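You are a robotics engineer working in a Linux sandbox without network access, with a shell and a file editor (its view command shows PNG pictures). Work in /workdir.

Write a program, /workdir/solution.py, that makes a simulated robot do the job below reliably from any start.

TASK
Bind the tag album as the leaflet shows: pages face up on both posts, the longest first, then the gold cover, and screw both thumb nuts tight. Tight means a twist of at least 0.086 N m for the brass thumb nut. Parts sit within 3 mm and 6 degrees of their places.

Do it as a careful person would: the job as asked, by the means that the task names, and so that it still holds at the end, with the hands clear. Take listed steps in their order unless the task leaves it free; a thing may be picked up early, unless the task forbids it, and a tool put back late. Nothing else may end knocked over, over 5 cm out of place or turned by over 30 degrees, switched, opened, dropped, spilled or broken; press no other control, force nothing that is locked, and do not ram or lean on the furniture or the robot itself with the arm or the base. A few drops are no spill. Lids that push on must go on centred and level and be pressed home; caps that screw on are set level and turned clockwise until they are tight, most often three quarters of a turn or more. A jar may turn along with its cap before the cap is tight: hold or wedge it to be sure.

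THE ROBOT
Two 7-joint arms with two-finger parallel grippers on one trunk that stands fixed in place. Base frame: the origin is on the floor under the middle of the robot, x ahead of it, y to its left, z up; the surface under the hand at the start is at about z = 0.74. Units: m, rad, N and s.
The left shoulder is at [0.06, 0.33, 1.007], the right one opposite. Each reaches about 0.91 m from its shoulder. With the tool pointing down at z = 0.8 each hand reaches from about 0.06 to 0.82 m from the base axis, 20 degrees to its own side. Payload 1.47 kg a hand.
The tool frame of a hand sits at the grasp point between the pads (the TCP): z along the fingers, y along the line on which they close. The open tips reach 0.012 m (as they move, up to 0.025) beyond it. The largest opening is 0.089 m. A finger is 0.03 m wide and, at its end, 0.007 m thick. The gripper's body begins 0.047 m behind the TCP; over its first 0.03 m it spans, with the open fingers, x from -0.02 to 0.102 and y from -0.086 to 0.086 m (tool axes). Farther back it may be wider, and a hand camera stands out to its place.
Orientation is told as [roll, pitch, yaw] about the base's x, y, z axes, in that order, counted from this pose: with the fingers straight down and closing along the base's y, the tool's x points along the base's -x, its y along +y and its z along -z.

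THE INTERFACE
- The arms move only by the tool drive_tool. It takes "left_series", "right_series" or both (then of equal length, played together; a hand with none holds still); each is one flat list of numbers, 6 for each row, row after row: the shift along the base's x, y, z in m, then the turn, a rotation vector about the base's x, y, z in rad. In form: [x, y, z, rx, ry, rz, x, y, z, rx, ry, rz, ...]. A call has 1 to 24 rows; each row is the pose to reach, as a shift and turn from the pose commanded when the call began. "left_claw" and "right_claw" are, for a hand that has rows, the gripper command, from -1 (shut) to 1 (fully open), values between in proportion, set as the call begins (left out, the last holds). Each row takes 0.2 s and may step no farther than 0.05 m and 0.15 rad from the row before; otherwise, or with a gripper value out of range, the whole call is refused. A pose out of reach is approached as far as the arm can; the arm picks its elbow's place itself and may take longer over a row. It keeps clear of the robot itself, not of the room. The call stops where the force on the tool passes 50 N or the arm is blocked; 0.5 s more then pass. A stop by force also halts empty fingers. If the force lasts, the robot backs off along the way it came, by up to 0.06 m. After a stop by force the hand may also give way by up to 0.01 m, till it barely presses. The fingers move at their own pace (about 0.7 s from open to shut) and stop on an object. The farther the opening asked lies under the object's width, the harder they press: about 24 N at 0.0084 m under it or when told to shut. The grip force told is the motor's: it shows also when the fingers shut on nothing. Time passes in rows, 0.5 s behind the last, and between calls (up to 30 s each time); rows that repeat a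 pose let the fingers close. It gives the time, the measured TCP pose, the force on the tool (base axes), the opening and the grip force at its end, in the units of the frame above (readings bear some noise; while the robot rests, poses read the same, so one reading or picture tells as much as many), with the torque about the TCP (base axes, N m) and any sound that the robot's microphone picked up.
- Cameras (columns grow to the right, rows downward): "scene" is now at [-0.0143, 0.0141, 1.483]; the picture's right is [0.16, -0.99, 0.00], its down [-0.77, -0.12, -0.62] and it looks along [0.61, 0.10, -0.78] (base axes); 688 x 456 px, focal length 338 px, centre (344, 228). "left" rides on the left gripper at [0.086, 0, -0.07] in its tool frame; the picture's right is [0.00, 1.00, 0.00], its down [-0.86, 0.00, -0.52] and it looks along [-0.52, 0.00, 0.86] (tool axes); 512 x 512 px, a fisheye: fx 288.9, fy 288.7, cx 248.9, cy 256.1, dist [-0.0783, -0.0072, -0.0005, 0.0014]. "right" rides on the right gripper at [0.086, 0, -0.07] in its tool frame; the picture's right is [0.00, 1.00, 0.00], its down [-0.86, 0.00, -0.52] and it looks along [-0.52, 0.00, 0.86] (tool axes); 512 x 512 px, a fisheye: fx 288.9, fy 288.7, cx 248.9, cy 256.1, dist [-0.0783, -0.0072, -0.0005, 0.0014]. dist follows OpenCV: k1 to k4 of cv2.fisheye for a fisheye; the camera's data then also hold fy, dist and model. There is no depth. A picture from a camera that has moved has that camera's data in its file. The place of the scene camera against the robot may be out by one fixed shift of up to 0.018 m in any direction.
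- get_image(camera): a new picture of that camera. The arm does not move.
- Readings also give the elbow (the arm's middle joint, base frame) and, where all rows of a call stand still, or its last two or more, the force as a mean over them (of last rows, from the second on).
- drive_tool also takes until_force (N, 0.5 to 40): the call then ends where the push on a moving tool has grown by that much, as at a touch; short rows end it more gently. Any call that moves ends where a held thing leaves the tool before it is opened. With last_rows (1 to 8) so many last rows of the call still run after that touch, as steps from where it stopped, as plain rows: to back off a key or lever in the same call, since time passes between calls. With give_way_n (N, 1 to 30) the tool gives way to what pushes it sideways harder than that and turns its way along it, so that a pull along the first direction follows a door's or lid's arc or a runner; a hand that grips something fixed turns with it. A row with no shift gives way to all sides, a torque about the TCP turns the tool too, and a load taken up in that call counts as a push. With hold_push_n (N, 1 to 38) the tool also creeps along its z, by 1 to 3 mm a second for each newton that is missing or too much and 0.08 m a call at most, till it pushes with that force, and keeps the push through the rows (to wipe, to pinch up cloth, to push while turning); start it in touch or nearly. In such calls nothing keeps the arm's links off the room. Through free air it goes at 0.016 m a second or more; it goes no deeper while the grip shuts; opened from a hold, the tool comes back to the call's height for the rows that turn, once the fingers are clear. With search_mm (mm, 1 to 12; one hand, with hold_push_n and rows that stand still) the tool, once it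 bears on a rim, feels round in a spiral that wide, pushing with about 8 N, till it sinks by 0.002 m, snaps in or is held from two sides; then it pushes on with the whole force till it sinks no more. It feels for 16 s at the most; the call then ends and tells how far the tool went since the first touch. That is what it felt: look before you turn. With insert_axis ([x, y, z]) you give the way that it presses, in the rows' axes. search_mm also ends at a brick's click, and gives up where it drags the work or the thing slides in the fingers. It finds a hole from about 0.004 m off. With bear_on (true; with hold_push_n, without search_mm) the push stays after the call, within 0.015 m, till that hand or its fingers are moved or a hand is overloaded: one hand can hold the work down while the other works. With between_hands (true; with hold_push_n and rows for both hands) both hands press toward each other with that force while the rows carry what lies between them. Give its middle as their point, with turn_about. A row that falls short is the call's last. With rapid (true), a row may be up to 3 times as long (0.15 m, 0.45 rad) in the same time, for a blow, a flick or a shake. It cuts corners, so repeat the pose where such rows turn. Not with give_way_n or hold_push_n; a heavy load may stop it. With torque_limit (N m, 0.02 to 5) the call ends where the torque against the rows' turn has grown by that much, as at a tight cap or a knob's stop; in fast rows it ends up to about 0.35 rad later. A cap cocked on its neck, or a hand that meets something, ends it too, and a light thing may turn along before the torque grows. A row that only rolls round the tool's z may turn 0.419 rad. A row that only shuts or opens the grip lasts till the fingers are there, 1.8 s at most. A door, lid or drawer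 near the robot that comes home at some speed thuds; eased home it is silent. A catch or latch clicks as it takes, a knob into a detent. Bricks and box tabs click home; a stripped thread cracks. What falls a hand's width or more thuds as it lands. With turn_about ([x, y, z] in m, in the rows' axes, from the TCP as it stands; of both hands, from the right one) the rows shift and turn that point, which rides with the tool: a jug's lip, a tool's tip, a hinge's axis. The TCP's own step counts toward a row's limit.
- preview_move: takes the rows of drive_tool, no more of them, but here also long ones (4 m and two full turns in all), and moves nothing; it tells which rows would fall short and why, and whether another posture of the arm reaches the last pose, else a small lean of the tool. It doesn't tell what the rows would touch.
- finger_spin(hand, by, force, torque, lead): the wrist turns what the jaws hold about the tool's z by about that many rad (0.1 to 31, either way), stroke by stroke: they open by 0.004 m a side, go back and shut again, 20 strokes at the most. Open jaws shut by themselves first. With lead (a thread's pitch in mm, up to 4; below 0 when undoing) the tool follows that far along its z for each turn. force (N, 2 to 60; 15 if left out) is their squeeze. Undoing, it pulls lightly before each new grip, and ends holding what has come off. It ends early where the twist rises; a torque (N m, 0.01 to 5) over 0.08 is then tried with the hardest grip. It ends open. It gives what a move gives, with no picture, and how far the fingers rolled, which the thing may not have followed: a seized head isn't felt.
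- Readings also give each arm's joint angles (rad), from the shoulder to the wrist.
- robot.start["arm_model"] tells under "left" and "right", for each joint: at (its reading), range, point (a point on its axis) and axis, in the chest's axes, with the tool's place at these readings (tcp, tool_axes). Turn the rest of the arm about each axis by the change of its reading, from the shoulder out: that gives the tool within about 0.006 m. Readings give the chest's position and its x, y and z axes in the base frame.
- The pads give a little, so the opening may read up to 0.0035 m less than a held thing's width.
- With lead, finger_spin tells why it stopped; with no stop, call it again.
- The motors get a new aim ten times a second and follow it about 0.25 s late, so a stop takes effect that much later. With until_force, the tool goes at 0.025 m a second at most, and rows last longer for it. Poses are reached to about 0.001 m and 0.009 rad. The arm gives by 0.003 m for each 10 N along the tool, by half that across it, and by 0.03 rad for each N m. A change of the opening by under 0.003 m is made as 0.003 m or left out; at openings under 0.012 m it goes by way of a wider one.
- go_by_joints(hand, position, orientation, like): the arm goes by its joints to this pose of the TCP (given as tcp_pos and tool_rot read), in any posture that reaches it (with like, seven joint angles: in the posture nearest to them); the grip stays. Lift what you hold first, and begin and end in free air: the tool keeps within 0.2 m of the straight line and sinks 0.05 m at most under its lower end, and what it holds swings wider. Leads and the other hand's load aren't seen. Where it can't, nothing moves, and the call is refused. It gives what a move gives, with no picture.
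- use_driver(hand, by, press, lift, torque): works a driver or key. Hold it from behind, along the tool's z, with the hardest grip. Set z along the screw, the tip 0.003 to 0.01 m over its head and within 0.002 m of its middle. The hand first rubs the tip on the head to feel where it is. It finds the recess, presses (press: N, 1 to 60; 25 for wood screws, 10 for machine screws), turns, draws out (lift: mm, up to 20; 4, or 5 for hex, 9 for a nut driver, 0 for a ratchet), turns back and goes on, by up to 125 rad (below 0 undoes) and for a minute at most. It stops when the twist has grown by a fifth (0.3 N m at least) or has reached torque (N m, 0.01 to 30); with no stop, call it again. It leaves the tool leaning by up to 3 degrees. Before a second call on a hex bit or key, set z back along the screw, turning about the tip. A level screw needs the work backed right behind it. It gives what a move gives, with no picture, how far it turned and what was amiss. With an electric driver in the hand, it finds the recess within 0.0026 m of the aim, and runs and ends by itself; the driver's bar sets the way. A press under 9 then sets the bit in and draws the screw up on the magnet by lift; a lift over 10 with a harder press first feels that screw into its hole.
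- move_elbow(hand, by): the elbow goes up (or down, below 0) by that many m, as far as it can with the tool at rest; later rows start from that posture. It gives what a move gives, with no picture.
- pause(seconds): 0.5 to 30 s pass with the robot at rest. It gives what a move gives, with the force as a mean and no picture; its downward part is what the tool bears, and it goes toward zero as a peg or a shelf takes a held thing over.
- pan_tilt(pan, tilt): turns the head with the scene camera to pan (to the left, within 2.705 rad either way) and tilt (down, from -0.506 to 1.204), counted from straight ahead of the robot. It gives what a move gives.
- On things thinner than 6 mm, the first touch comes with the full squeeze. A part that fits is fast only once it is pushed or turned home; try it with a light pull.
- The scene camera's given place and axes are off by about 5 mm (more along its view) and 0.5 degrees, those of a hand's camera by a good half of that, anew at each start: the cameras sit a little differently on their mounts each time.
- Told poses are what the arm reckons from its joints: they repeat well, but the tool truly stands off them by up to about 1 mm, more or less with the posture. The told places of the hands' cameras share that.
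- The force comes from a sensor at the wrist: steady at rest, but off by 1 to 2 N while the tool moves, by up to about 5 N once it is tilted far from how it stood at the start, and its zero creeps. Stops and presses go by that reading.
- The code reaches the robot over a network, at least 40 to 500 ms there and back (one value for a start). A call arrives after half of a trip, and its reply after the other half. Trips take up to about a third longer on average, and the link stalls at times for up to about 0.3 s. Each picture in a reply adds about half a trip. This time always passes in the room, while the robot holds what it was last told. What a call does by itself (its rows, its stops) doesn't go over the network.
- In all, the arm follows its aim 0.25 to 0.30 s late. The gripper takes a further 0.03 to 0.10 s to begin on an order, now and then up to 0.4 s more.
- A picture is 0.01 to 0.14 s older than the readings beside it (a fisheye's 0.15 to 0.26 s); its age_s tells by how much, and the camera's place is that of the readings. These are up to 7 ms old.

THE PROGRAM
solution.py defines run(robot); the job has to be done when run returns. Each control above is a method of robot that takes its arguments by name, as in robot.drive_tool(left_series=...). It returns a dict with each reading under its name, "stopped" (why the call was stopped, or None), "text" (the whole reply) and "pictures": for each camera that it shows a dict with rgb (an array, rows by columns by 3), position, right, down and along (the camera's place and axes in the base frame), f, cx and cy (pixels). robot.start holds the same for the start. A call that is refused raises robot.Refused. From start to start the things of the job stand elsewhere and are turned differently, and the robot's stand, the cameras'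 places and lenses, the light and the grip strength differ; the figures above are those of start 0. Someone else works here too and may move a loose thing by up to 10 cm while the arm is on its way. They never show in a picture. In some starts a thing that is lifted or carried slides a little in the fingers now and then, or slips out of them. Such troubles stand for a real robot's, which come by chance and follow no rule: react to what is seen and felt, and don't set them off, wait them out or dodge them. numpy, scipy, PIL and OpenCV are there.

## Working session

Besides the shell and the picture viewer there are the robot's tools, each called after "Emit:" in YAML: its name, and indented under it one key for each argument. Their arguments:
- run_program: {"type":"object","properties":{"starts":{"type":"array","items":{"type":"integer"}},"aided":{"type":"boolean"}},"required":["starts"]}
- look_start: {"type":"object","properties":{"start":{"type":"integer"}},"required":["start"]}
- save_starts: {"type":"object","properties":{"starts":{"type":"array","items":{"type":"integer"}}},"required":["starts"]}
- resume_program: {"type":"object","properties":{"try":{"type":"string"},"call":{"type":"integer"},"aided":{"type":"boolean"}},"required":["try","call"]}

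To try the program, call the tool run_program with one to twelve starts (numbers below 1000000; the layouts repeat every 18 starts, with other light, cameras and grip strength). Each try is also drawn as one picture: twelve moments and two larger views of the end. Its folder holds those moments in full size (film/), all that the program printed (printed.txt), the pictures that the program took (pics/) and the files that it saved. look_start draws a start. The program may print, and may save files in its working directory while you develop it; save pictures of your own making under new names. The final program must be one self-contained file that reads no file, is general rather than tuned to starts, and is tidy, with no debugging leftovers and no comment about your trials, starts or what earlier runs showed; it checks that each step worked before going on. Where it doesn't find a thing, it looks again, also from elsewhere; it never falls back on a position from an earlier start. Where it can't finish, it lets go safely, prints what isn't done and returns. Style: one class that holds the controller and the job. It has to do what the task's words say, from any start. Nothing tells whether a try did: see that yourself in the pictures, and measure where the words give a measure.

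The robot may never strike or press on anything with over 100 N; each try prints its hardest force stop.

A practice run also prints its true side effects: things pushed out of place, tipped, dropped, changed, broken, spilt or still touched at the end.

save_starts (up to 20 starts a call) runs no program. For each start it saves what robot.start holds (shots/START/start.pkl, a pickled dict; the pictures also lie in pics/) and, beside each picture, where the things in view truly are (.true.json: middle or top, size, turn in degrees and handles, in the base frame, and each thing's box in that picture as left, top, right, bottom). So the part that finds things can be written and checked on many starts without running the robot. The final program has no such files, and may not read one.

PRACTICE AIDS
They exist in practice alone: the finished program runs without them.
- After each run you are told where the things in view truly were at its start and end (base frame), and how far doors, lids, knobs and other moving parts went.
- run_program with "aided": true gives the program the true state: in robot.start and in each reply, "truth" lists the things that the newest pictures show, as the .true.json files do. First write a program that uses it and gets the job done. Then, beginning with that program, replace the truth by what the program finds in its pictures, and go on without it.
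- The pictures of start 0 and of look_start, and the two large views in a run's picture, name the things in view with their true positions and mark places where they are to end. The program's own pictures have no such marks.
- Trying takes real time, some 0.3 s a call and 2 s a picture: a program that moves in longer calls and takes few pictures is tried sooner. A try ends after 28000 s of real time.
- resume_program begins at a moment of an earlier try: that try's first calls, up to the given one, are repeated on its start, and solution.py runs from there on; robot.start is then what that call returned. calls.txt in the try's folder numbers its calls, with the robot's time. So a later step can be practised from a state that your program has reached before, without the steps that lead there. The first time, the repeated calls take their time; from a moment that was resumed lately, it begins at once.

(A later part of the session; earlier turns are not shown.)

Emit:
run_program:
  starts: [0,1,5,6,12,17]
  aided: true

```text
start 0: the program ran to its end; ended at 638 s after 363 calls; force stops 0; side effects: none; picture: runs/022_start0/film.png
truly, at the start (base frame, m): album back middle [0.605, 0.097, 0.751], turned -59.0 degrees; red album page middle [0.541, -0.122, 0.757], turned -98.0 degrees; green album page middle [0.719, 0.261, 0.757], turned -88.0 degrees; white album page middle [0.547, 0.254, 0.757], turned -88.0 degrees; blue album page middle [0.712, -0.145, 0.757], turned -98.0 degrees; pink album page middle [0.633, 0.257, 0.757], turned -88.0 degrees; gold album cover middle [0.626, -0.133, 0.757], turned -98.0 degrees; brass thumb nut middle [0.39, 0.074, 0.747], turned 51.0 degrees; brass thumb nut middle [0.642, -0.026, 0.747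], turned 168.0 degrees; page rest middle [0.633, 0.257, 0.748], turned -88.0 degrees; white joy topper middle [0.555, -0.29, 0.765], turned -90.0 degrees; page rest middle [0.626, -0.133, 0.748], turned -98.0 degrees; rainbow trimmings board middle [0.64, -0.29, 0.751], turned -90.0 degrees; silver jewel middle [0.63, -0.33, 0.765], turned -90.0 degrees; thick rainbow tag middle [0.705, -0.257, 0.763], turned -90.0 degrees; berry sprig middle [0.685, -0.33, 0.765], turned -90.0 degrees
truly, at the end (base frame, m): album back middle [0.605, 0.097, 0.751], turned -59.0 degrees; red album page middle [0.603, 0.101, 0.744], turned -59.0 degrees; green album page middle [0.6, 0.106, 0.746], turned -60.0 degrees; white album page middle [0.597, 0.111, 0.749], turned -60.0 degrees; blue album page middle [0.594, 0.116, 0.751], turned -59.0 degrees; pink album page middle [0.591, 0.12, 0.754], turned -59.0 degrees; gold album cover middle [0.588, 0.125, 0.756], turned -59.0 degrees; brass thumb nut middle [0.51, 0.134, 0.747], turned 26.0 degrees; brass thumb nut middle [0.642, -0.026, 0.747], turned 168.0 degrees; white joy topper middle [0.555, -0.29, 0.765], turned -90.0 degrees; silver jewel middle [0.63, -0.33, 0.765], turned -90.0 degrees; page rest middle [0.633, 0.257, 0.748], turned -88.0 degrees; rainbow trimmings board middle [0.64, -0.29, 0.751], turned -90.0 degrees; berry sprig middle [0.685, -0.33, 0.765], turned -90.0 degrees; burgundy trimmings board middle [0.64, -0.66, 0.751], turned -90.0 degrees; sample card middle [0.735, -0.475, 0.745], turned -90.0 degrees
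Setback: injected drop.
Setback: injected drop.

start 1: the program ran to its end; ended at 906 s after 488 calls; force stops 0; side effects: none; picture: runs/022_start1/film.png
truly, at the start (base frame, m): album back middle [0.57, 0.098, 0.751], turned -95.0 degrees; red album page middle [0.507, -0.119, 0.757], turned -90.0 degrees; green album page middle [0.66, 0.279, 0.757], turned -90.0 degrees; white album page middle [0.488, 0.28, 0.757], turned -90.0 degrees; blue album page middle [0.679, -0.118, 0.757], turned -90.0 degrees; pink album page middle [0.574, 0.279, 0.757], turned -90.0 degrees; gold album cover middle [0.593, -0.119, 0.757], turned -90.0 degrees; brass thumb nut middle [0.479, 0.038, 0.747], turned -18.0 degrees; brass thumb nut middle [0.616, -0.195, 0.747], turned 153.0 degrees; page rest middle [0.574, 0.279, 0.748], turned -90.0 degrees; white joy topper middle [0.505, -0.29, 0.765], turned -90.0 degrees; silver jewel middle [0.58, -0.33, 0.765], turned -90.0 degrees; page rest middle [0.593, -0.119, 0.748], turned -90.0 degrees; rainbow trimmings board middle [0.59, -0.29, 0.751], turned -90.0 degrees; thick rainbow tag middle [0.655, -0.257, 0.763], turned -90.0 degrees; berry sprig middle [0.635, -0.329, 0.765], turned -90.0 degrees
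truly, at the end (base frame, m): album back middle [0.57, 0.098, 0.751], turned -95.0 degrees; red album page middle [0.57, 0.104, 0.744], turned -96.0 degrees; green album page middle [0.57, 0.109, 0.746], turned -95.0 degrees; white album page middle [0.571, 0.114, 0.749], turned -95.0 degrees; blue album page middle [0.572, 0.119, 0.751], turned -96.0 degrees; pink album page middle [0.572, 0.125, 0.754], turned -96.0 degrees; gold album cover middle [0.572, 0.131, 0.756], turned -96.0 degrees; brass thumb nut middle [0.479, 0.038, 0.747], turned -18.0 degrees; brass thumb nut middle [0.473, 0.153, 0.747], turned -44.0 degrees; white joy topper middle [0.505, -0.29, 0.765], turned -90.0 degrees; silver jewel middle [0.58, -0.33, 0.765], turned -90.0 degrees; page rest middle [0.577, 0.279, 0.748], turned -90.0 degrees; rainbow trimmings board middle [0.59, -0.29, 0.751], turned -90.0 degrees; berry sprig middle [0.635, -0.329, 0.765], turned -90.0 degrees; burgundy trimmings board middle [0.59, -0.66, 0.751], turned -90.0 degrees; sample card middle [0.685, -0.475, 0.745], turned -90.0 degrees
Setback: injected drop.
Setback: injected drop.
Setback: the left arm was stopped: stopped in row 6 (left hand): the held thing left the tool; the commanded pose is now the measured one.
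Setback: the fingers did not get down to the thumb nut.
Setback: the fingers did not get down to the thumb nut.

start 5: the program ran to its end; ended at 790 s after 458 calls; force stops 0; side effects: none; picture: runs/022_start5/film.png
truly, at the start (base frame, m): album back middle [0.61, 0.007, 0.751], turned -82.0 degrees; red album page middle [0.446, -0.172, 0.757], turned -91.0 degrees; green album page middle [0.704, 0.182, 0.757], turned -92.0 degrees; white album page middle [0.532, 0.188, 0.757], turned -92.0 degrees; blue album page middle [0.618, -0.176, 0.757], turned -91.0 degrees; pink album page middle [0.618, 0.185, 0.757], turned -92.0 degrees; gold album cover middle [0.532, -0.174, 0.757], turned -91.0 degrees; brass thumb nut middle [0.771, 0.042, 0.747], turned -113.0 degrees; brass thumb nut middle [0.505, 0.031, 0.747], turned -162.0 degrees; page rest middle [0.532, -0.174, 0.748], turned -91.0 degrees; white joy topper middle [0.555, -0.34, 0.765], turned -90.0 degrees; rainbow trimmings board middle [0.64, -0.34, 0.751], turned -90.0 degrees; thick rainbow tag middle [0.705, -0.307, 0.763], turned -90.0 degrees; berry sprig middle [0.685, -0.379, 0.765], turned -90.0 degrees; page rest middle [0.618, 0.185, 0.748], turned -92.0 degrees; fir sprig middle [0.74, -0.378, 0.765], turned -90.0 degrees
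truly, at the end (base frame, m): album back middle [0.61, 0.007, 0.751], turned -82.0 degrees; red album page middle [0.61, 0.013, 0.744], turned -82.0 degrees; green album page middle [0.609, 0.019, 0.746], turned -82.0 degrees; white album page middle [0.608, 0.024, 0.749], turned -82.0 degrees; blue album page middle [0.607, 0.029, 0.751], turned -82.0 degrees; pink album page middle [0.607, 0.034, 0.754], turned -82.0 degrees; gold album cover middle [0.606, 0.04, 0.756], turned -82.0 degrees; brass thumb nut middle [0.426, 0.058, 0.747], turned 124.0 degrees; brass thumb nut middle [0.505, 0.031, 0.747], turned -162.0 degrees; white joy topper middle [0.555, -0.34, 0.765], turned -90.0 degrees; silver jewel middle [0.63, -0.38, 0.765], turned -90.0 degrees; rainbow trimmings board middle [0.64, -0.34, 0.751], turned -90.0 degrees; berry sprig middle [0.685, -0.379, 0.765], turned -90.0 degrees; page rest middle [0.618, 0.185, 0.748], turned -92.0 degrees; page rest middle [0.535, -0.174, 0.748], turned -91.0 degrees; thick rainbow tag middle [0.705, -0.307, 0.763], turned -90.0 degrees
Setback: the red page slipped out.
Setback: injected drop.
Setback: injected drop.
Setback: the left arm was stopped: stopped in row 15 (left hand): the held thing left the tool; the commanded pose is now the measured one.
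Setback: the grasp missed.

start 6: the program ran to its end; ended at 674 s after 384 calls; force stops 0; side effects: none; picture: runs/022_start6/film.png
truly, at the start (base frame, m): album back middle [0.621, -0.135, 0.751], turned -93.0 degrees; red album page middle [0.558, -0.318, 0.757], turned -93.0 degrees; green album page middle [0.716, 0.0, 0.757], turned -97.0 degrees; white album page middle [0.545, 0.02, 0.757], turned -97.0 degrees; blue album page middle [0.73, -0.328, 0.757], turned -93.0 degrees; pink album page middle [0.631, 0.01, 0.757], turned -97.0 degrees; gold album cover middle [0.644, -0.323, 0.757], turned -93.0 degrees; brass thumb nut middle [0.709, -0.131, 0.747], turned -128.0 degrees; brass thumb nut middle [0.51, -0.206, 0.747], turned -148.0 degrees; white joy topper middle [0.555, -0.49, 0.765], turned -90.0 degrees; rainbow trimmings board middle [0.64, -0.49, 0.751], turned -90.0 degrees; page rest middle [0.644, -0.323, 0.748], turned -93.0 degrees; thick rainbow tag middle [0.705, -0.457, 0.763], turned -90.0 degrees; berry sprig middle [0.685, -0.53, 0.765], turned -90.0 degrees; page rest middle [0.631, 0.01, 0.748], turned -97.0 degrees; fir sprig middle [0.74, -0.529, 0.765], turned -90.0 degrees
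truly, at the end (base frame, m): album back middle [0.621, -0.135, 0.751], turned -94.0 degrees; red album page middle [0.622, -0.13, 0.744], turned -94.0 degrees; green album page middle [0.623, -0.124, 0.746], turned -94.0 degrees; white album page middle [0.623, -0.118, 0.749], turned -94.0 degrees; blue album page middle [0.623, -0.113, 0.751], turned -94.0 degrees; pink album page middle [0.623, -0.107, 0.754], turned -95.0 degrees; gold album cover middle [0.624, -0.102, 0.756], turned -94.0 degrees; brass thumb nut middle [0.709, -0.131, 0.747], turned -128.0 degrees; brass thumb nut middle [0.519, -0.1, 0.747], turned 113.0 degrees; white joy topper middle [0.555, -0.49, 0.765], turned -90.0 degrees; silver jewel middle [0.63, -0.53, 0.765], turned -90.0 degrees; rainbow trimmings board middle [0.64, -0.49, 0.751], turned -90.0 degrees; page rest middle [0.644, -0.323, 0.748], turned -93.0 degrees; berry sprig middle [0.685, -0.53, 0.765], turned -90.0 degrees; thick rainbow tag middle [0.705, -0.457, 0.763], turned -90.0 degrees; fir sprig middle [0.74, -0.529, 0.765], turned -90.0 degrees
Setback: injected drop.
Setback: injected drop.
Setback: the grasp missed.

start 12: the program ran to its end; ended at 658 s after 355 calls; force stops 0; side effects: none; picture: runs/022_start12/film.png
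truly, at the start (base frame, m): album back middle [0.539, 0.061, 0.751], turned -90.0 degrees; red album page middle [0.416, -0.087, 0.757], turned -111.0 degrees; green album page middle [0.683, 0.226, 0.757], turned -91.0 degrees; white album page middle [0.511, 0.23, 0.757], turned -91.0 degrees; blue album page middle [0.576, -0.149, 0.757], turned -111.0 degrees; pink album page middle [0.597, 0.228, 0.757], turned -91.0 degrees; gold album cover middle [0.496, -0.118, 0.757], turned -111.0 degrees; brass thumb nut middle [0.611, -0.006, 0.747], turned 180.0 degrees; brass thumb nut middle [0.401, 0.128, 0.747], turned -55.0 degrees; thick rainbow tag middle [0.655, -0.257, 0.763], turned -90.0 degrees; white joy topper middle [0.505, -0.29, 0.765], turned -90.0 degrees; rainbow trimmings board middle [0.59, -0.29, 0.751], turned -90.0 degrees; silver jewel middle [0.58, -0.33, 0.765], turned -90.0 degrees; berry sprig middle [0.635, -0.329, 0.765], turned -90.0 degrees; page rest middle [0.496, -0.118, 0.748], turned -111.0 degrees; fir sprig middle [0.69, -0.328, 0.765], turned -90.0 degrees
truly, at the end (base frame, m): album back middle [0.54, 0.061, 0.751], turned -90.0 degrees; red album page middle [0.54, 0.066, 0.744], turned -90.0 degrees; green album page middle [0.54, 0.073, 0.746], turned -89.0 degrees; white album page middle [0.54, 0.078, 0.749], turned -90.0 degrees; blue album page middle [0.54, 0.083, 0.751], turned -90.0 degrees; pink album page middle [0.54, 0.088, 0.754], turned -90.0 degrees; gold album cover middle [0.54, 0.093, 0.756], turned -90.0 degrees; brass thumb nut middle [0.611, -0.006, 0.747], turned 180.0 degrees; brass thumb nut middle [0.433, 0.071, 0.747], turned -83.0 degrees; white joy topper middle [0.505, -0.29, 0.765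], turned -90.0 degrees; silver jewel middle [0.58, -0.33, 0.765], turned -90.0 degrees; rainbow trimmings board middle [0.59, -0.29, 0.751], turned -90.0 degrees; berry sprig middle [0.635, -0.329, 0.765], turned -90.0 degrees; page rest middle [0.597, 0.228, 0.748], turned -91.0 degrees; burgundy trimmings board middle [0.59, -0.66, 0.751], turned -90.0 degrees; sample card middle [0.685, -0.475, 0.745], turned -90.0 degrees
Setback: injected drop.
Setback: injected drop.

start 17: the program ran to its end; ended at 811 s after 424 calls; force stops 0; side effects: none; picture: runs/022_start17/film.png
truly, at the start (base frame, m): album back middle [0.649, -0.083, 0.751], turned -87.0 degrees; red album page middle [0.6, -0.26, 0.757], turned -99.0 degrees; green album page middle [0.676, 0.089, 0.757], turned -101.0 degrees; white album page middle [0.507, 0.121, 0.757], turned -101.0 degrees; blue album page middle [0.77, -0.286, 0.757], turned -99.0 degrees; pink album page middle [0.591, 0.105, 0.757], turned -101.0 degrees; gold album cover middle [0.685, -0.273, 0.757], turned -99.0 degrees; brass thumb nut middle [0.527, -0.091, 0.747], turned 100.0 degrees; brass thumb nut middle [0.673, -0.351, 0.747], turned 7.0 degrees; page rest middle [0.591, 0.105, 0.748], turned -101.0 degrees; white joy topper middle [0.605, -0.44, 0.765], turned -90.0 degrees; page rest middle [0.685, -0.273, 0.748], turned -99.0 degrees; silver jewel middle [0.68, -0.48, 0.765], turned -90.0 degrees
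truly, at the end (base frame, m): album back middle [0.649, -0.083, 0.751], turned -87.0 degrees; red album page middle [0.649, -0.078, 0.744], turned -87.0 degrees; green album page middle [0.649, -0.072, 0.746], turned -87.0 degrees; white album page middle [0.649, -0.067, 0.749], turned -87.0 degrees; blue album page middle [0.649, -0.062, 0.751], turned -87.0 degrees; pink album page middle [0.648, -0.056, 0.754], turned -88.0 degrees; gold album cover middle [0.648, -0.051, 0.756], turned -88.0 degrees; brass thumb nut middle [0.527, -0.091, 0.747], turned 100.0 degrees; brass thumb nut middle [0.468, 0.047, 0.747], turned -83.0 degrees; white joy topper middle [0.605, -0.44, 0.765], turned -90.0 degrees; silver jewel middle [0.68, -0.48, 0.765], turned -90.0 degrees; rainbow trimmings board middle [0.69, -0.44, 0.751], turned -90.0 degrees; berry sprig middle [0.735, -0.479, 0.765], turned -90.0 degrees; page rest middle [0.685, -0.273, 0.748], turned -99.0 degrees; page rest middle [0.594, 0.104, 0.748], turned -101.0 degrees; thick rainbow tag middle [0.755, -0.407, 0.763], turned -90.0 degrees
Setback: injected drop.
Setback: injected drop.
Setback: the grasp missed.
```

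```bash
cd /workdir && python3 dsum.py 022
```

```text
== 022_start0
 138.4 DROP red album at 4/11 [0.58, -0.01, 0.742] -80.0 t1 >right x0.057 slid0.52 OK
 331.3 DROP gold album at 4/11 [0.622, -0.039, 0.751] -81.0 t20 >right x0.030 slid-1.19 OK
 434.4 DROP nut at 6/8 [0.48, 0.169, 0.749] -165.0 t88 [0.642, -0.026, 0.747] 168.0 t0 >left tip x0.006 >left tip x0.006 >left tip x0.006 >left screw x0.000
 532.4 DROP nut at 0/6 [0.466, 0.116, 0.749] -122.0 t90 [0.642, -0.026, 0.747] 168.0 t0 >left tip x0.006 >left screw x0.000
 594.5 DROP nut at 3/7 [0.51, 0.134, 0.747] 26.0 t0 [0.642, -0.026, 0.747] 168.0 t0 >left screw x0.000
== 022_start1
 204.1 DROP white album at 8/11 [0.555, 0.111, 0.757] -94.0 t8 >left x0.022 slid-0.1 OK
 307.5 DROP pink album at 0/11 [0.579, 0.255, 0.757] -88.0 t0 >left x0.036 **344.7 #39 the left arm was stopped: stopped in..left tool** >left x0.036 slid-0.23 OK
 501.1 DROP nut at 2/3 [0.479, 0.038, 0.747] -18.0 t0 [0.518, 0.201, 0.749] 35.0 t90 >left tip x0.006 >left tip x0.006 >left tip x0.006 >left screw x0.000
 601.9 DROP nut at 2/3 [0.479, 0.038, 0.747] -18.0 t0 [0.511, 0.235, 0.749] -143.0 t90 >left tip x0.006 **636.9 #67 the fingers did not get down to the ** >left tip x0.006 **670.9 #71 the fingers did not get down to the ** POSTURE left [-2.2 -0.4 2.4 2.2 0.4 0.6 -1. ] -> [-0.2 -0.4 0. 2.6 0. 0.9 1.4] DRAG >left tip x0.006 >left tip x0.006 >left tip x0.006 >left screw x0.000
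 792.4 DROP nut at 1/3 [0.479, 0.038, 0.747] -18.0 t0 [0.488, 0.224, 0.749] -168.0 t90 >left tip x0.006 >left tip x0.006 >left tip x0.006 >left screw x0.000
== 022_start5 **139.6 #16 the red page slipped out**
 232.9 DROP blue album at 0/9 [0.618, -0.156, 0.757] -91.0 t0 >right x0.041 slid-4.12 OK
 327.4 DROP gold album at 3/9 [0.565, -0.096, 0.742] -93.0 t2 >right x0.030 slid0.73 OK
 439.9 DROP nut at 0/4 [0.508, 0.123, 0.749] -99.0 t90 [0.505, 0.031, 0.747] -162.0 t0 >left shift x0.006 >left tip x0.006 **494.3 #59 the left arm was stopped: stopped in..left tool** >left tip x0.006 >left tip x0.007 >left tip x0.006 >left screw x0.000
 589.3 DROP nut at 1/7 [0.467, 0.015, 0.749] 41.0 t90 [0.505, 0.031, 0.747] -162.0 t0 >left tip x0.006 **626.3 #70 the grasp missed** >left tip x0.006 POSTURE left [-0.9 -1.1 2. 2.3 -0. 0.8 1.9] -> [-0.2 -0.3 0. 2.6 0. 0.9 1.4] >left screw x0.000
 687.4 DROP nut at 5/9 [0.509, 0.075, 0.749] -154.0 t90 [0.505, 0.031, 0.747] -162.0 t0 >left tip x0.006 >left tip x0.007 >left tip x0.006 >left screw x0.000
== 022_start6
 163.1 DROP green album at 7/10 [0.637, -0.125, 0.756] -94.0 t9 >right x0.028 slid-0.08 OK
 285.1 DROP pink album at 5/8 [0.622, -0.107, 0.754] -93.0 t0 >right x0.030 slid0.03 OK
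 386.0 DROP nut at 3/6 [0.709, -0.131, 0.747] -128.0 t0 [0.54, -0.08, 0.747] -179.0 t2 >left screw x0.000 **421.3 #52 the grasp missed** >left screw x0.000
 459.8 DROP nut at 4/6 [0.709, -0.131, 0.747] -128.0 t0 [0.551, -0.059, 0.749] -177.0 t90 >left tip x0.006 >left tip x0.006 >left tip x0.006 >left screw x0.000
 560.6 DROP nut at 2/3 [0.709, -0.131, 0.747] -128.0 t0 [0.563, -0.038, 0.749] 2.0 t90 >left tip x0.006 >left tip x0.006 >left tip x0.006 >left screw x0.000
== 022_start12
 249.1 DROP blue album at 5/10 [0.558, -0.033, 0.746] -105.0 t5 >right x0.053 slid0.03 OK
 360.0 DROP gold album at 6/9 [0.53, 0.003, 0.749] -94.0 t11 >left x0.042 slid-0.91 OK
 458.6 DROP nut at 3/5  >left screw x0.000
 500.3 DROP nut at 2/5 [0.611, -0.006, 0.747] 180.0 t0 [0.461, 0.151, 0.749] -174.0 t90 >left tip x0.006 >left screw x0.000
 564.1 DROP nut at 2/3  >left tip x0.007 >left tip x0.006 >left screw x0.000
== 022_start17
 181.8 DROP green album at 0/10 [0.673, 0.069, 0.757] -99.0 t0 >left x0.048 lean 0.20 slid-2.04 OK
 289.3 DROP blue album at 2/11 [0.728, -0.216, 0.755] -94.0 t14 >right x0.029 slid0.37 OK
 531.9 DROP nut at 2/4 [0.527, -0.091, 0.747] 100.0 t0 [0.596, 0.018, 0.749] -2.0 t90 >left tip x0.006 >left screw x0.000
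 597.5 DROP nut at 3/4 [0.527, -0.091, 0.747] 100.0 t0 [0.615, 0.02, 0.749] -99.0 t90 >left shift x0.006 >left tip x0.006 >left tip x0.007 >left tip x0.006 >left screw x0.000
 723.1 DROP nut at 0/3 [0.527, -0.091, 0.747] 100.0 t0 [0.534, 0.009, 0.747] -78.0 t0 >left screw x0.000 **762.4 #77 the grasp missed** >left screw x0.000
```

```bash
cd /workdir && cp -r parts parts_v3 && ls && cat mk.sh && wc -l parts/* && cat parts/p1_head.py parts/p2_motion.py
```

```text
__pycache__
ba_test.py
base_dev.py
col.py
dev_tail.py
dsum.py
e1.py
e2.py
e3.py
e4.py
e5.py
e6.py
ed.py
exp.py
fresh.py
mk.sh
my
o0
parts
parts_v1
parts_v2
parts_v3
pics
runs
shots
show.py
solution.py
start0
summ.py
t1.py
t10.py
t11.py
t12.py
t13.py
t14.py
t15.py
t16.py
t17.py
t18.py
t19.py
t2.py
t3.py
t4.py
t5.py
t6.py
t7.py
t8.py
t9.py
util.py
vt.py
#!/bin/sh
cat parts/p*.py dev_tail.py > solution.py && python3 -m py_compile solution.py && wc -l solution.py
  112 parts/p1_head.py
  157 parts/p2_motion.py
  280 parts/p3_vision.py
  395 parts/p4_job.py
  944 total
"""Binds the tag album: six leaves onto the two posts, then both thumb nuts."""
from contextlib import suppress
from functools import partial
from itertools import product
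from types import SimpleNamespace as Record

import cv2
import numpy as np
from numpy.linalg import inv, norm
from scipy import ndimage
from scipy.optimize import least_squares
from scipy.spatial.transform import Rotation

HANDS = ("left", "right")
OTHER = {"left": "right", "right": "left"}
SIDE = {"left": 1.0, "right": -1.0}
SHOULDER = {hand: np.array([0.06, 0.33 * SIDE[hand], 1.007]) for hand in HANDS}
WRIST_BACK, WRIST_OFFSET, ARM_STRETCH, SPIN_LIMIT = 0.247, 0.076, 0.638, 2.8
FINGER_HALF_WIDTH, GIVE = 0.015, 0.0003
DOWN = np.diag([-1.0, 1.0, -1.0, 1.0])
CAMERA_MOUNT = np.array([[0, -0.856, -0.517, 0.086], [1, 0, 0, 0], [0, -0.517, 0.856, -0.07], [0, 0, 0, 1]])
YAWS = np.array(sorted(np.arange(-15, 16) * 0.2, key=lambda turn: abs(turn - 0.05))) - np.pi / 2
TRAVEL_HEIGHT, PARKING_HEIGHT, SURVEY_HEIGHT = 0.065, 0.17, 0.2
SURVEYS = [[("right", 0.55, -0.2), ("left", 0.55, 0.02), ("left", 0.55, 0.2)],
           [("left", 0.38, 0.25), ("left", 0.66, 0.25), ("left", 0.66, 0.08), ("left", 0.38, 0.05),
            ("right", 0.38, -0.15), ("right", 0.66, -0.12), ("right", 0.66, -0.36), ("right", 0.4, -0.36)]]
ATTEMPTS = 8

# The leaves in binding order. Tint is the mean (log red/green, log blue/green) against the table.
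# A leaf's frame lies on its face midway between the holes, with x toward its pointed end.
LEAVES = [
    Record(name="album back", length=0.152, tint=(0.35, -0.47), spread=0.13),
    Record(name="red page", length=0.141, tint=(0.70, 0.00), spread=0.17),
    Record(name="green page", length=0.130, tint=(-0.37, -0.26), spread=0.20),
    Record(name="white page", length=0.119, tint=(0.30, -0.02), spread=0.12),
    Record(name="blue page", length=0.108, tint=(-0.18, 0.31), spread=0.18),
    Record(name="pink page", length=0.097, tint=(0.45, 0.10), spread=0.10),
    Record(name="gold cover", length=0.086, tint=(0.29, -0.76), spread=0.18),
]
WIDTH, THICK, CHAMFER, MARGIN = 0.056, 0.00245, 0.011, 0.013
# Fingers that shut in one go ride up over a leaf's edges.
LEAF_OPENINGS = WIDTH + np.array([0.0048, 0.0015, -0.0018, -0.005])
POST_SIDE, POST_TOP, REST_TOP = 0.017, 0.023, 0.016

# A nut's frame lies in the middle of its underside.
NUT_RADIUS, NUT_HEIGHT, NUT_LEAD = 0.009, 0.014, 0.001
NUT_PROFILE = ((0.0083, 0.0), (0.0083, 0.012))
STANDING = np.eye(4)
LYING = np.array([[0, 0, 1, -0.006], [0, 1, 0, 0], [-1, 0, 0, NUT_RADIUS], [0, 0, 0, 1]])
NUT_TORQUE, NUT_TURN = 0.105, 34.0
# Tipping a nut over: at this spin of the wrist, the left tool can lean far with the elbow high.
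TIP_LEAN, TIP_SPIN, OFF_CENTRE = 1.1, 1.4, 0.0065
# The hand's angles against the album. The second nut's short strokes keep the fingers off the first.
STROKE_START, STROKE_END = {1: 0.0, -1: -1.0}, -2.15
NUT = Record(name="thumb nut")


def frame(position=(0, 0, 0), turn=(0, 0, 0)):
    matrix = np.eye(4)
    matrix[:3, :3] = Rotation.from_rotvec(turn).as_matrix()
    matrix[:3, 3] = position
    return matrix


def carry(matrix, points):
    return np.asarray(points) @ matrix[:3, :3].T + matrix[:3, 3]


def turn_of(matrix):
    return Rotation.from_matrix(matrix[:3, :3]).as_rotvec()


def yaw_of(matrix):
    return np.arctan2(matrix[1, 0] - matrix[0, 1], matrix[0, 0] + matrix[1, 1])


def wrap(angle):
    return (angle + np.pi) % (2 * np.pi) - np.pi


def raised(matrix, by):
    return frame((0, 0, by)) @ matrix


def level(matrix, yaw=None):
    return frame(matrix[:3, 3], (0, 0, yaw_of(matrix) if yaw is None else yaw))


def apart(first, second):
    return norm(first[:2, 3] - second[:2, 3])


def require(condition, trouble):
    if not condition:
        raise RuntimeError(trouble)


class AlbumBinder:
    def __init__(self, robot):
        self.robot = robot
        self.state = robot.start
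        self.aim = {hand: self.tool(hand) for hand in HANDS}
        self.mount = {hand: CAMERA_MOUNT for hand in HANDS}
        self.table = {hand: 0.74 for hand in HANDS}
        self.balance = {}
        self.places = {}
        self.views = []
        self.in_vain = []
        self.top = LEAVES[0]
        self.load = None
        self.fumbles = 0

    # ---------------------------------------------------------------- arms

    def tool(self, hand):
        turn = Rotation.from_euler("xyz", self.state[hand + "_tool_rot"]).as_rotvec()
        return frame(self.state[hand + "_tcp_pos"], turn) @ DOWN

    def force(self, hand):
        return np.array(self.state[hand + "_contact_force"])

    @staticmethod
    def tip_depth(opening):
        """How far the finger tips stand beyond the TCP at this opening."""
        return np.interp(opening, (0, 0.018, 0.036, 0.056, 0.071, 0.089),
                         (0.0243, 0.0247, 0.024, 0.0215, 0.0182, 0.012))

    def grip_at(self, opening, depth, lean=0.0):
        """The tool aimed at the origin and leaning toward x, its lowest corner this deep under the origin."""
        beyond = (depth - FINGER_HALF_WIDTH * abs(np.sin(lean))) / np.cos(lean)
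        return frame(turn=(0, lean, 0)) @ DOWN @ frame((0, 0, beyond - self.tip_depth(opening)))

    def on_corner(self, opening, lean):
        """The tool leaning toward x with the lower corners of its fingers on the y axis."""
        return frame(turn=(0, lean, 0)) @ DOWN @ frame((FINGER_HALF_WIDTH, 0, -self.tip_depth(opening)))

    @staticmethod
    def neutral_yaw(hand, pose):
        """The tool's yaw at this place when the wrist is in the middle of its range."""
        x, y = pose[:2, 3] - SHOULDER[hand][:2]
        return np.arctan2(y, x) - np.pi

    def spin(self, hand, pose):
        return wrap(yaw_of(pose @ DOWN) - self.neutral_yaw(hand, pose))

    def reaches(self, hand, pose):
        wrist = carry(pose, (0, 0, -WRIST_BACK)) - SHOULDER[hand]
        along = wrist @ pose[:3, 2]
        stretch = np.hypot(along, norm(wrist - along * pose[:3, 2]) - WRIST_OFFSET)
        return 0.17 < stretch < ARM_STRETCH and abs(self.spin(hand, pose)) < SPIN_LIMIT + 0.05

    @staticmethod
    def nearest_first(pose):
        return sorted(HANDS, key=lambda hand: norm(pose[:3, 3] - SHOULDER[hand]))

    def drive(self, hand, poses, opening=None, **options):
        """Runs the tool through these poses and tracks the pose commanded; gives why it stopped, if it did."""
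        aim = self.aim[hand]

        def row(pose):
            return np.r_[pose[:3, 3] - aim[:3, 3], turn_of(pose @ inv(aim))]

        options[hand + "_series"] = np.ravel([row(pose) for pose in poses]).tolist()
        if opening is not None:
            options[hand + "_claw"] = float(np.clip(opening / 0.0444 - 1, -1, 1))
        self.state = self.robot.drive_tool(**options)
        stopped, way = self.state["stopped"], row(poses[-1])
        if stopped:
            weighted = way * np.repeat((1, 0.001), 3)
            way *= row(self.tool(hand)) @ weighted / max(way @ weighted, 1e-12)
            self.aim[OTHER[hand]] = self.tool(OTHER[hand])
        self.aim[hand] = frame(aim[:3, 3] + way[:3], way[3:]) @ frame(turn=turn_of(aim))
        if stopped:
            self.correct_aim(hand)
        return stopped

    def correct_aim(self, hand):
        """Draws the pose held to be commanded toward the measured one, all the way if they are far apart."""
        gap = inv(self.aim[hand]) @ self.tool(hand)
        share = 0.25 if norm(gap[:3, 3]) < 0.0025 and norm(turn_of(gap)) < 0.03 else 1.0
        self.aim[hand] = self.aim[hand] @ frame(share * gap[:3, 3], share * turn_of(gap))

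    def path(self, hand, first, last, step):
        """Poses along the straight line, turning the way that keeps the wrist in its range."""
        start, end = (self.neutral_yaw(hand, pose) + self.spin(hand, pose) for pose in (first, last))
        swing, shift = np.array([0, 0, end - start]), last[:3, 3] - first[:3, 3]
        tip = turn_of(last @ inv(frame(turn=swing) @ first))
        count = int(max(norm(shift) / step, (norm(swing) + norm(tip)) / 0.14)) + 1
        for share in np.arange(1, count + 1) / count:
            pose = frame(turn=share * tip) @ frame(turn=share * swing) @ first
            yield frame(first[:3, 3] + share * shift, turn_of(pose))

    def move(self, hand, *targets, step=0.035, opening=None, **options):
        """Goes through the targets in straight lines; with until_force it tells whether the tool touched."""
        stops = [self.aim[hand], *targets]
        poses = [pose for pair in zip(stops, targets) for pose in self.path(hand, *pair, step)]
        for first in range(0, len(poses), 22):
            stopped = self.drive(hand, poses[first:first + 22], opening, **options)
            require(not stopped or "until_force" in options, f"the {hand} arm was stopped: {stopped}")
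            if stopped:
                return True
        self.correct_aim(hand)
        return False

    def lower(self, hand, target, step=0.0015):
        return self.move(hand, target, step=step, until_force=4.0)

    def overhead_of(self, hand, pose, height=TRAVEL_HEIGHT):
        return raised(pose, max(0.0, self.table[hand] + height - pose[2, 3]))

    def travel(self, hand, target, opening=None, alone=True):
        """Goes to the target over everything on the table, with the other hand out of the way."""
        if alone:
            self.park(OTHER[hand])
        over = [self.overhead_of(hand, pose) for pose in (self.aim[hand], target)]
        self.move(hand, *over, target, opening=opening)

    def parking(self, hand):
        return frame((0.4, 0.42 * SIDE[hand] - 0.03, self.table[hand] + PARKING_HEIGHT), (0, 0, -np.pi / 2)) @ DOWN

    def park(self, hand):
        if apart(self.aim[hand], self.parking(hand)) > 0.01:
            self.travel(hand, self.parking(hand), alone=False)

    def take_posture(self, hand):
        """Parks the arm with its elbow up and its wrist free to turn."""
        self.move(hand, self.overhead_of(hand, self.aim[hand], PARKING_HEIGHT))
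        self.state = self.robot.go_by_joints(
            hand=hand, position=self.parking(hand)[:3, 3].tolist(), orientation=[0, 0, -np.pi / 2],
            like=[0, 0, 0, 2.3, 0, 0.8, SIDE[hand] * np.pi / 2])
        self.aim[hand] = self.tool(hand)

    def unwind(self):
        """Gives an arm its usual posture back if it has wound itself out of it."""
        for hand in HANDS:
            joints = self.state[hand + "_joint angles"]
            if np.abs(joints[0:5:2]).max() > 1.8 or joints[5] < 0:
                with suppress(self.robot.Refused):
                    self.take_posture(hand)

    def set_fingers(self, hand, opening):
        self.drive(hand, [self.aim[hand]] * 2, opening)

    def grasp(self, hand, width, openings):
        """Shuts the fingers in these steps on a thing this wide, and notes where it can be put back."""
        self.load = Record(hand=hand, width=width, home=self.aim[hand])
        for opening in openings:
            self.set_fingers(hand, opening)
            if opening < width and self.holding():
                return
        raise RuntimeError("the grasp missed")

    def holding(self):
        width, squeeze = (self.state[self.load.hand + name] for name in ("_width", "_grasp_force"))
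        return abs(width - self.load.width) < 0.0028 and squeeze > 8

    def release(self):
        hand = self.load.hand
        self.set_fingers(hand, max(self.load.width, self.state[hand + "_width"]) + 0.008)
        self.load = None
        self.move(hand, self.overhead_of(hand, self.aim[hand]), step=0.015)

    def put_down(self):
        """Sets whatever is in the hand down at its home and lets go."""
        if self.holding():
            self.travel(self.load.hand, raised(self.load.home, 0.012))
            self.lower(self.load.hand, self.load.home)
        self.release()
```

```bash
cd /workdir && cat parts/p3_vision.py
```

```text
    # ---------------------------------------------------------------- cameras

    def look(self, hand):
        """A hand camera's picture, balanced on the table's colour, with the gripper masked out."""
        self.state = self.robot.pause(seconds=0.5)
        lens = self.robot.get_image(camera=hand)["pictures"][hand]
        rgb = lens["rgb"].astype(np.float32)
        rows, columns = np.indices(rgb.shape[:2])
        clear = (np.hypot(columns - lens["cx"], rows - lens["cy"]) < 272) & (rows < 410)
        view = Record(hand=hand, lens=lens, rgb=rgb, tool=self.tool(hand), clear=clear.astype(np.float32))
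        opening = self.state[hand + "_width"]
        for side in (-1, 1):
            for thickness, reach in ((0.009, self.tip_depth(opening) + 0.001), (0.016, 0.003), (0.05, -0.018)):
                box = [(x, side * (opening / 2 + y), z) for x in (-0.017, 0.017)
                       for y in (-0.0005, thickness) for z in (-0.045, reach)]
                self.hide(view, carry(view.tool, box))
        if hand not in self.balance:
            ground = self.overhead(view, self.table[hand])
            tints = self.tone(ground.rgb[ground.clear & (ground.rgb.min(axis=2) > 50)])[:, :2]
            cast = np.array([-0.06, 0.01])
            for window in (0.2, 0.1, 0.05):
                cast = np.median(tints[norm(tints - cast, axis=1) < window], axis=0)
            self.balance[hand] = np.exp([-cast[0], 0, -cast[1]]).astype(np.float32)
        view.rgb = cv2.GaussianBlur(rgb, (0, 0), 0.6) * self.balance[hand]
        return view

    def eye(self, view):
        return view.tool @ self.mount[view.hand]

    def project(self, view, points):
        x, y, z = np.moveaxis(carry(inv(self.eye(view)), points), -1, 0)
        lens, radius = view.lens, np.hypot(x, y) + 1e-12
        angle = np.arctan2(radius, z)
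        scale = angle * np.polyval([*lens["dist"][::-1], 1], np.minimum(angle, 1.4) ** 2) / radius
        return np.stack([lens["cx"] + lens["f"] * scale * x, lens["cy"] + lens["fy"] * scale * y], axis=-1)

    def hide(self, view, corners):
        """Masks out the convex body with these corners."""
        points = np.linspace(corners[:, None], corners[None, :], 5).reshape(-1, 3)
        hull = cv2.convexHull(np.round(self.project(view, points)).astype(np.int32))
        cv2.fillConvexPoly(view.clear, hull, 0)

    def sample(self, view, points):
        """The colours at these points of the room, and which of them are in clear view."""
        shape = points.shape[:-1]
        pixels = self.project(view, points).astype(np.float32).reshape(shape[0], -1, 2)
        rgb = cv2.remap(view.rgb, pixels, None, cv2.INTER_LINEAR)
        clear = cv2.remap(view.clear, pixels, None, cv2.INTER_LINEAR)
        return rgb.reshape(*shape, 3), clear.reshape(shape) > 0.99

    @staticmethod
    def tone(rgb):
        """Tint and (down-weighted) brightness, both logarithmic."""
        red, green, blue = np.moveaxis(np.log(rgb + 8), -1, 0)
        return np.stack([red - green, blue - green, (red + green + blue) / 6], axis=-1)

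    @staticmethod
    def contrast(difference):
        """The strength of a colour step, with little weight on light and shade."""
        return np.sqrt(norm(difference - 0.85 * difference.mean(axis=-1, keepdims=True), axis=-1))

    def overhead(self, view, height, cell=0.003):
        """The picture redrawn as a map of the level plane at this height."""
        eye = self.eye(view)
        above = eye[2, 3] - height
        count = int((1.3 * above + 0.03) / cell)
        steps = np.arange(-2 * count, 2 * count) * cell / 2
        x, y = np.meshgrid(*(eye[:2, 3] + 0.9 * above * eye[:2, 2])[:, None] + steps)
        points = np.dstack([x, y, np.full_like(x, height)])
        rgb, clear = self.sample(view, points)
        points, rgb, clear = (cv2.resize(layer, None, fx=0.5, fy=0.5, interpolation=cv2.INTER_AREA)
                              for layer in (points, rgb, clear.astype(np.float32)))
        return Record(points=points, rgb=rgb, clear=clear > 0.99, cell=cell)

    # ---------------------------------------------------------------- outlines

    @staticmethod
    def corners(leaf):
        end, half = leaf.length - MARGIN, WIDTH / 2
        return np.array([(-MARGIN, -half, 0), (end - CHAMFER, -half, 0), (end, CHAMFER - half, 0),
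                         (end, half - CHAMFER, 0), (end - CHAMFER, half, 0), (-MARGIN, half, 0)])

    @staticmethod
    def inset(leaf, points):
        """How far these points of the leaf's frame lie inside its outline."""
        side = WIDTH / 2 - np.abs(points[..., 1])
        end = leaf.length - MARGIN - points[..., 0]
        return np.minimum.reduce([side, end, points[..., 0] + MARGIN, (side + end - CHAMFER) / np.sqrt(2)])

    def leaf_shape(self, leaf):
        """The outline in short pieces with their outward directions, and points of the face."""
        corners, rim, outward = self.corners(leaf), [], []
        for first, last in zip(corners, np.roll(corners, -1, axis=0)):
            along = (last - first) / norm(last - first)
            count = max(1, round(norm(last - first) / 0.012))
            rim.append(np.linspace(first + 0.002 * along, last - 0.002 * along, 10 * count))
            outward.append(np.tile((along[1], -along[0], 0), (10 * count, 1)))
        face = np.mgrid[-MARGIN:leaf.length:0.0013, -WIDTH:WIDTH:0.0013, 0:1].reshape(3, -1).T
        from_hole = np.hypot(face[:, 0], np.abs(face[:, 1]) - POST_SIDE)
        return Record(rim=np.vstack(rim).reshape(-1, 10, 3), outward=np.vstack(outward).reshape(-1, 10, 3),
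                      face=face, depth=np.minimum(self.inset(leaf, face), from_hole - 0.003))

    def find_edges(self, view, pose, shape, reach):
        """Where each piece of the outline truly lies, looking this far to either side of it."""
        rim, outward = carry(pose, shape.rim), shape.outward @ pose[:3, :3].T
        step = 0.4 * norm(rim - self.eye(view)[:3, 3], axis=2).mean() / view.lens["f"]
        count = int(reach / step) + 8
        offsets = np.arange(-count, count + 1) * step
        rgb, clear = self.sample(view, rim[:, :, None] + offsets[:, None] * outward[:, :, None])
        face = carry(pose, shape.face[shape.depth > reach + 0.0005])
        face_rgb, face_clear = self.sample(view, face)
        face, face_tone = face[face_clear], self.tone(face_rgb[face_clear])
        seen = np.flatnonzero(clear[:, :, count - 7:count + 8].all(axis=(1, 2)) & (len(face) > 20))
        pieces, found = [], []
        for piece in seen:
            palette = face_tone[np.argsort(norm(face - rim[piece].mean(axis=0), axis=1))[:90]]
            gaps = ((self.tone(rgb[piece])[:, :, None] - palette) ** 2).sum(axis=3)
            known = np.exp(-np.partition(gaps, 1, axis=2)[:, :, 1] / 0.12 ** 2).mean(axis=0)
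            usual = np.sort(np.exp(-gaps / 0.2 ** 2).mean(axis=2), axis=0)[-4:].mean(axis=0)
            belongs = (known + usual / max(usual.max(), 0.15)) / 2
            drop = ndimage.correlate1d(belongs, np.r_[np.ones(7), 0, -np.ones(7)] / 7, mode="nearest", origin=1)
            slope = self.contrast(ndimage.gaussian_filter1d(rgb[piece], 1.0, axis=1, order=1)).mean(axis=0)
            at = 5 + np.argmax((drop * slope)[5:-5])
            if drop[at] < 0.2:
                continue
            at += np.argmax(slope[at - 3:at + 4]) - 3
            before, peak, after = slope[at - 1:at + 2]
            shift = np.clip((after - before) / max(2 * (2 * peak - before - after), 1e-6), -0.5, 0.5)
            pieces.append(piece)
            found.append(rim[piece] + (offsets[at] + shift * step) * outward[piece])
        pixels = self.project(view, np.reshape(found, (-1, *rim.shape[1:])))
        across = (pixels[:, -1] - pixels[:, 0])[:, ::-1] * (1, -1)
        return Record(view=view, rim=shape.rim[pieces], pixels=pixels, seen=len(seen),
                      across=across / norm(across, axis=1, keepdims=True))

    def misfit(self, edges, pose):
        """The distance in pixels of each found piece from the outline at this pose."""
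        gaps = self.project(edges.view, carry(pose, edges.rim)) - edges.pixels
        return (gaps.mean(axis=1) * edges.across).sum(axis=1)

    def fit_leaf(self, view, leaf, guess, reach=0.005, rise=0.006, tilt=0.05):
        """The leaf's pose near this guess; rise and tilt tell how unsure its height and lean are."""
        shape, change = self.leaf_shape(leaf), np.zeros(6)
        middle = frame((leaf.length / 2 - MARGIN, 0, 0))
        slack = np.array([0.01, 0.01, rise, tilt, tilt, 0.2])

        def moved(by):
            return guess @ middle @ frame(*(by * slack).reshape(2, 3)) @ inv(middle)

        for span, scale in ((reach, 2.0), (0.6 * reach, 1.0), (0.0015, 0.5)):
            edges = self.find_edges(view, moved(change), shape, span)
            if len(edges.rim) < 6:
                return None
            change = least_squares(lambda by: np.r_[self.soften(self.misfit(edges, moved(by)) / scale), by],
                                   change, max_nfev=25).x
        pose = moved(change)
        rgb, clear = self.sample(view, carry(pose, shape.face[shape.depth > 0.002]))
        good = np.abs(self.misfit(edges, pose)) < 1.0
        if clear.sum() < 50 or norm(self.tone(rgb[clear].mean(axis=0))[:2] - leaf.tint) > 1.2 * leaf.spread:
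            return None
        return Record(pose=pose, edges=edges, support=good.sum(), quality=good.sum() / edges.seen,
                      spine=(good & (edges.rim[:, :, 0].max(axis=1) < 0.001 - MARGIN)).sum())

    @staticmethod
    def soften(errors):
        return np.sign(errors) * np.sqrt(np.log1p(errors ** 2))

    def spot_leaf(self, view, leaf):
        """The fits of all that looks like this leaf in the picture."""
        guesses = []
        for height in (THICK, REST_TOP + THICK):
            ground = self.overhead(view, self.table[view.hand] + height)
            tint = self.tone(cv2.GaussianBlur(ground.rgb, (0, 0), 1.1))[..., :2]
            likeness = np.exp(-0.5 * (norm(tint - leaf.tint, axis=2) / leaf.spread) ** 2)
            likeness = np.where(ground.clear, likeness, 0.35).astype(np.float32)
            patch = np.mgrid[-30:31, -30:31, 0:1][[1, 0, 2], :, :, 0].transpose(1, 2, 0) * ground.cell
            to_holes = frame((MARGIN - leaf.length / 2, 0, 0))
            yaws, scores = np.arange(0, np.pi, np.pi / 36), []
            for yaw in yaws:
                inset = self.inset(leaf, carry(inv(frame(turn=(0, 0, yaw)) @ to_holes), patch))
                inside, around = inset > 0, (inset <= 0) & (inset > -0.009)
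                scores.append(cv2.filter2D(likeness, -1, inside / inside.sum() - 0.8 * around / around.sum()))
            best = np.max(scores, axis=0)
            for row, column in np.argwhere((best == ndimage.maximum_filter(best, 15)) & (best > 0.3)):
                yaw = yaws[np.argmax([score[row, column] for score in scores])]
                guesses += [(best[row, column], frame(ground.points[row, column], (0, 0, yaw + flip)) @ to_holes)
                            for flip in (0, np.pi)]
        fits = []
        for _, guess in sorted(guesses, key=lambda entry: -entry[0])[:8]:
            fit = self.fit_leaf(view, leaf, guess, 0.007, 0.01, 0.1)
            fit = fit and self.fit_leaf(view, leaf, fit.pose, 0.004)
            if fit and fit.quality > 0.7 and fit.support >= 12 and self.lies_low(view.hand, leaf, fit.pose):
                fit.score = fit.quality ** 2 * fit.support * (1 - norm(fit.pose[:2, 2]))
                fits.append(fit)
        return fits

    def track_leaf(self, view, leaf, guess, rise, tilt):
        """The leaf's pose if it lies near this guess with its square end in view."""
        for reach in (0.004, 0.009):
            fit = self.fit_leaf(view, leaf, guess, reach, rise, tilt)
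            if fit and fit.quality > 0.75 and fit.spine >= 4:
                return fit.pose
        raise RuntimeError(f"the {leaf.name} is not where it was expected")

    def lies_low(self, hand, leaf, pose):
        heights = carry(pose, self.corners(leaf))[:, 2] - self.table[hand]
        return -0.015 < heights.min() < 0.035 and pose[2, 2] > 0.85

    def fit_mount(self, hand, leaf, views):
        """Corrects the camera's place on the hand from several views of one leaf; gives the leaf's pose."""
        sightings = (self.spot_leaf(view, leaf) for view in views)
        fits = [max(found, key=lambda fit: fit.score) for found in sightings if found]
        require(len(fits) >= len(views) - 1, f"the {leaf.name} was lost from view")
        pose = fits[0].pose
        nominal = self.mount[hand]

        def errors(change):
            self.mount[hand] = nominal @ frame(change[:3] * 0.003, change[3:6] * 0.004)
            place = pose @ frame(change[6:9] * 0.01, change[9:12] * 0.05)
            wobble = change[12:].reshape(-1, 3) * 0.0002
            gaps = [self.misfit(fit.edges, frame(shift) @ place) for fit, shift in zip(fits, wobble)]
            return np.r_[np.arcsinh(np.concatenate(gaps) / 0.4), change]

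        result = least_squares(errors, np.zeros(12 + 3 * len(fits)))
        if np.percentile(np.abs(errors(result.x)), 85) > 2:
            self.mount[hand] = nominal
            raise RuntimeError(f"the views of the {leaf.name} do not agree")
        return pose @ frame(result.x[6:9] * 0.01, result.x[9:12] * 0.05)

    # ---------------------------------------------------------------- round parts

    @staticmethod
    def brassiness(rgb):
        """About 1 on brass, lit or shaded, and 0 on the table and the patterned pages."""
        yellow, blue = rgb[..., :2].min(axis=-1), rgb[..., 2]
        return np.clip((yellow - blue) / (0.7 * yellow + 5), 0, 1)

    def fit_round(self, view, pose, profile, span, posture=STANDING):
        """Shifts a brass part, given as (radius, height) rings, in the pose's plane onto its outline."""
        angles = np.linspace(0, 2 * np.pi, 48, endpoint=False)
        ring = np.column_stack([np.cos(angles), np.sin(angles)])
        body = carry(posture, [(*(radius * point), height) for point in ring for radius, height in profile])
        brass = self.brassiness(view.rgb)
        for reach in (span, span / 6):
            outline = body[np.argmax(self.project(view, carry(pose, body)) @ ring.T, axis=0)]
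            shifts = np.mgrid[-1:1:17j, -1:1:17j, 0:1].reshape(3, -1).T * reach
            pixels = self.project(view, carry(pose, outline + shifts[:, None]))
            steps = sum(cv2.remap(brass, (pixels - gap * ring).astype(np.float32), None, cv2.INTER_LINEAR)
                        * np.sign(gap) / 2 for gap in (-3, -1.2, 1.2, 3))
            best = np.argmax(steps.mean(axis=1))
            pose = pose @ frame(shifts[best])
        return Record(pose=pose, quality=np.mean(steps[best] > 0.2), score=steps[best].mean())

    def fit_nut(self, view, guess, posture=STANDING):
        return self.fit_round(view, guess, NUT_PROFILE, 0.008, posture)

    def examine_nut(self, view, guess):
        """The fit of a loose nut, with how it rests; the axis of a lying one runs along its pose's x."""
        fit = self.fit_nut(view, level(guess, 0))
        spots = np.array([(0, 0, 0), (1, 0, 0), (-1, 0, 0), (0, 1, 0), (0, -1, 0)]) * 0.006 + (0, 0, NUT_HEIGHT)
        middle, *rim = self.sample(view, carry(fit.pose, spots))[0][:, 1]
        fit.rests = "hole up" if middle < 0.65 * np.median(rim) else "upright"
        for yaw in np.arange(0, np.pi, 0.1) if fit.score > 0.35 else ():
            lying = self.fit_nut(view, level(fit.pose, yaw), LYING)
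            if lying.score > fit.score:
                fit = Record(**vars(lying), rests="lying")
        return fit

    def spot_nuts(self, view):
        """The fits of all loose nuts in this picture; places that were searched in vain count less."""
        ground = self.overhead(view, self.table[view.hand] + NUT_HEIGHT / 2)
        brass = self.brassiness(ground.rgb) * ground.clear
        blob = cv2.GaussianBlur(brass, (0, 0), 1.5) - cv2.GaussianBlur(brass, (0, 0), 5)
        peaks = (blob == ndimage.maximum_filter(blob, 7)) & (blob > 0.15)
        fits = [self.examine_nut(view, frame(point - (0, 0, NUT_HEIGHT / 2))) for point in ground.points[peaks]]
        fits = [fit for fit in fits if fit.quality > 0.85 and fit.score > 0.5]
        for fit in fits:
            fit.score -= sum(apart(fit.pose, place) < 0.01 for place in self.in_vain)
        return fits
```

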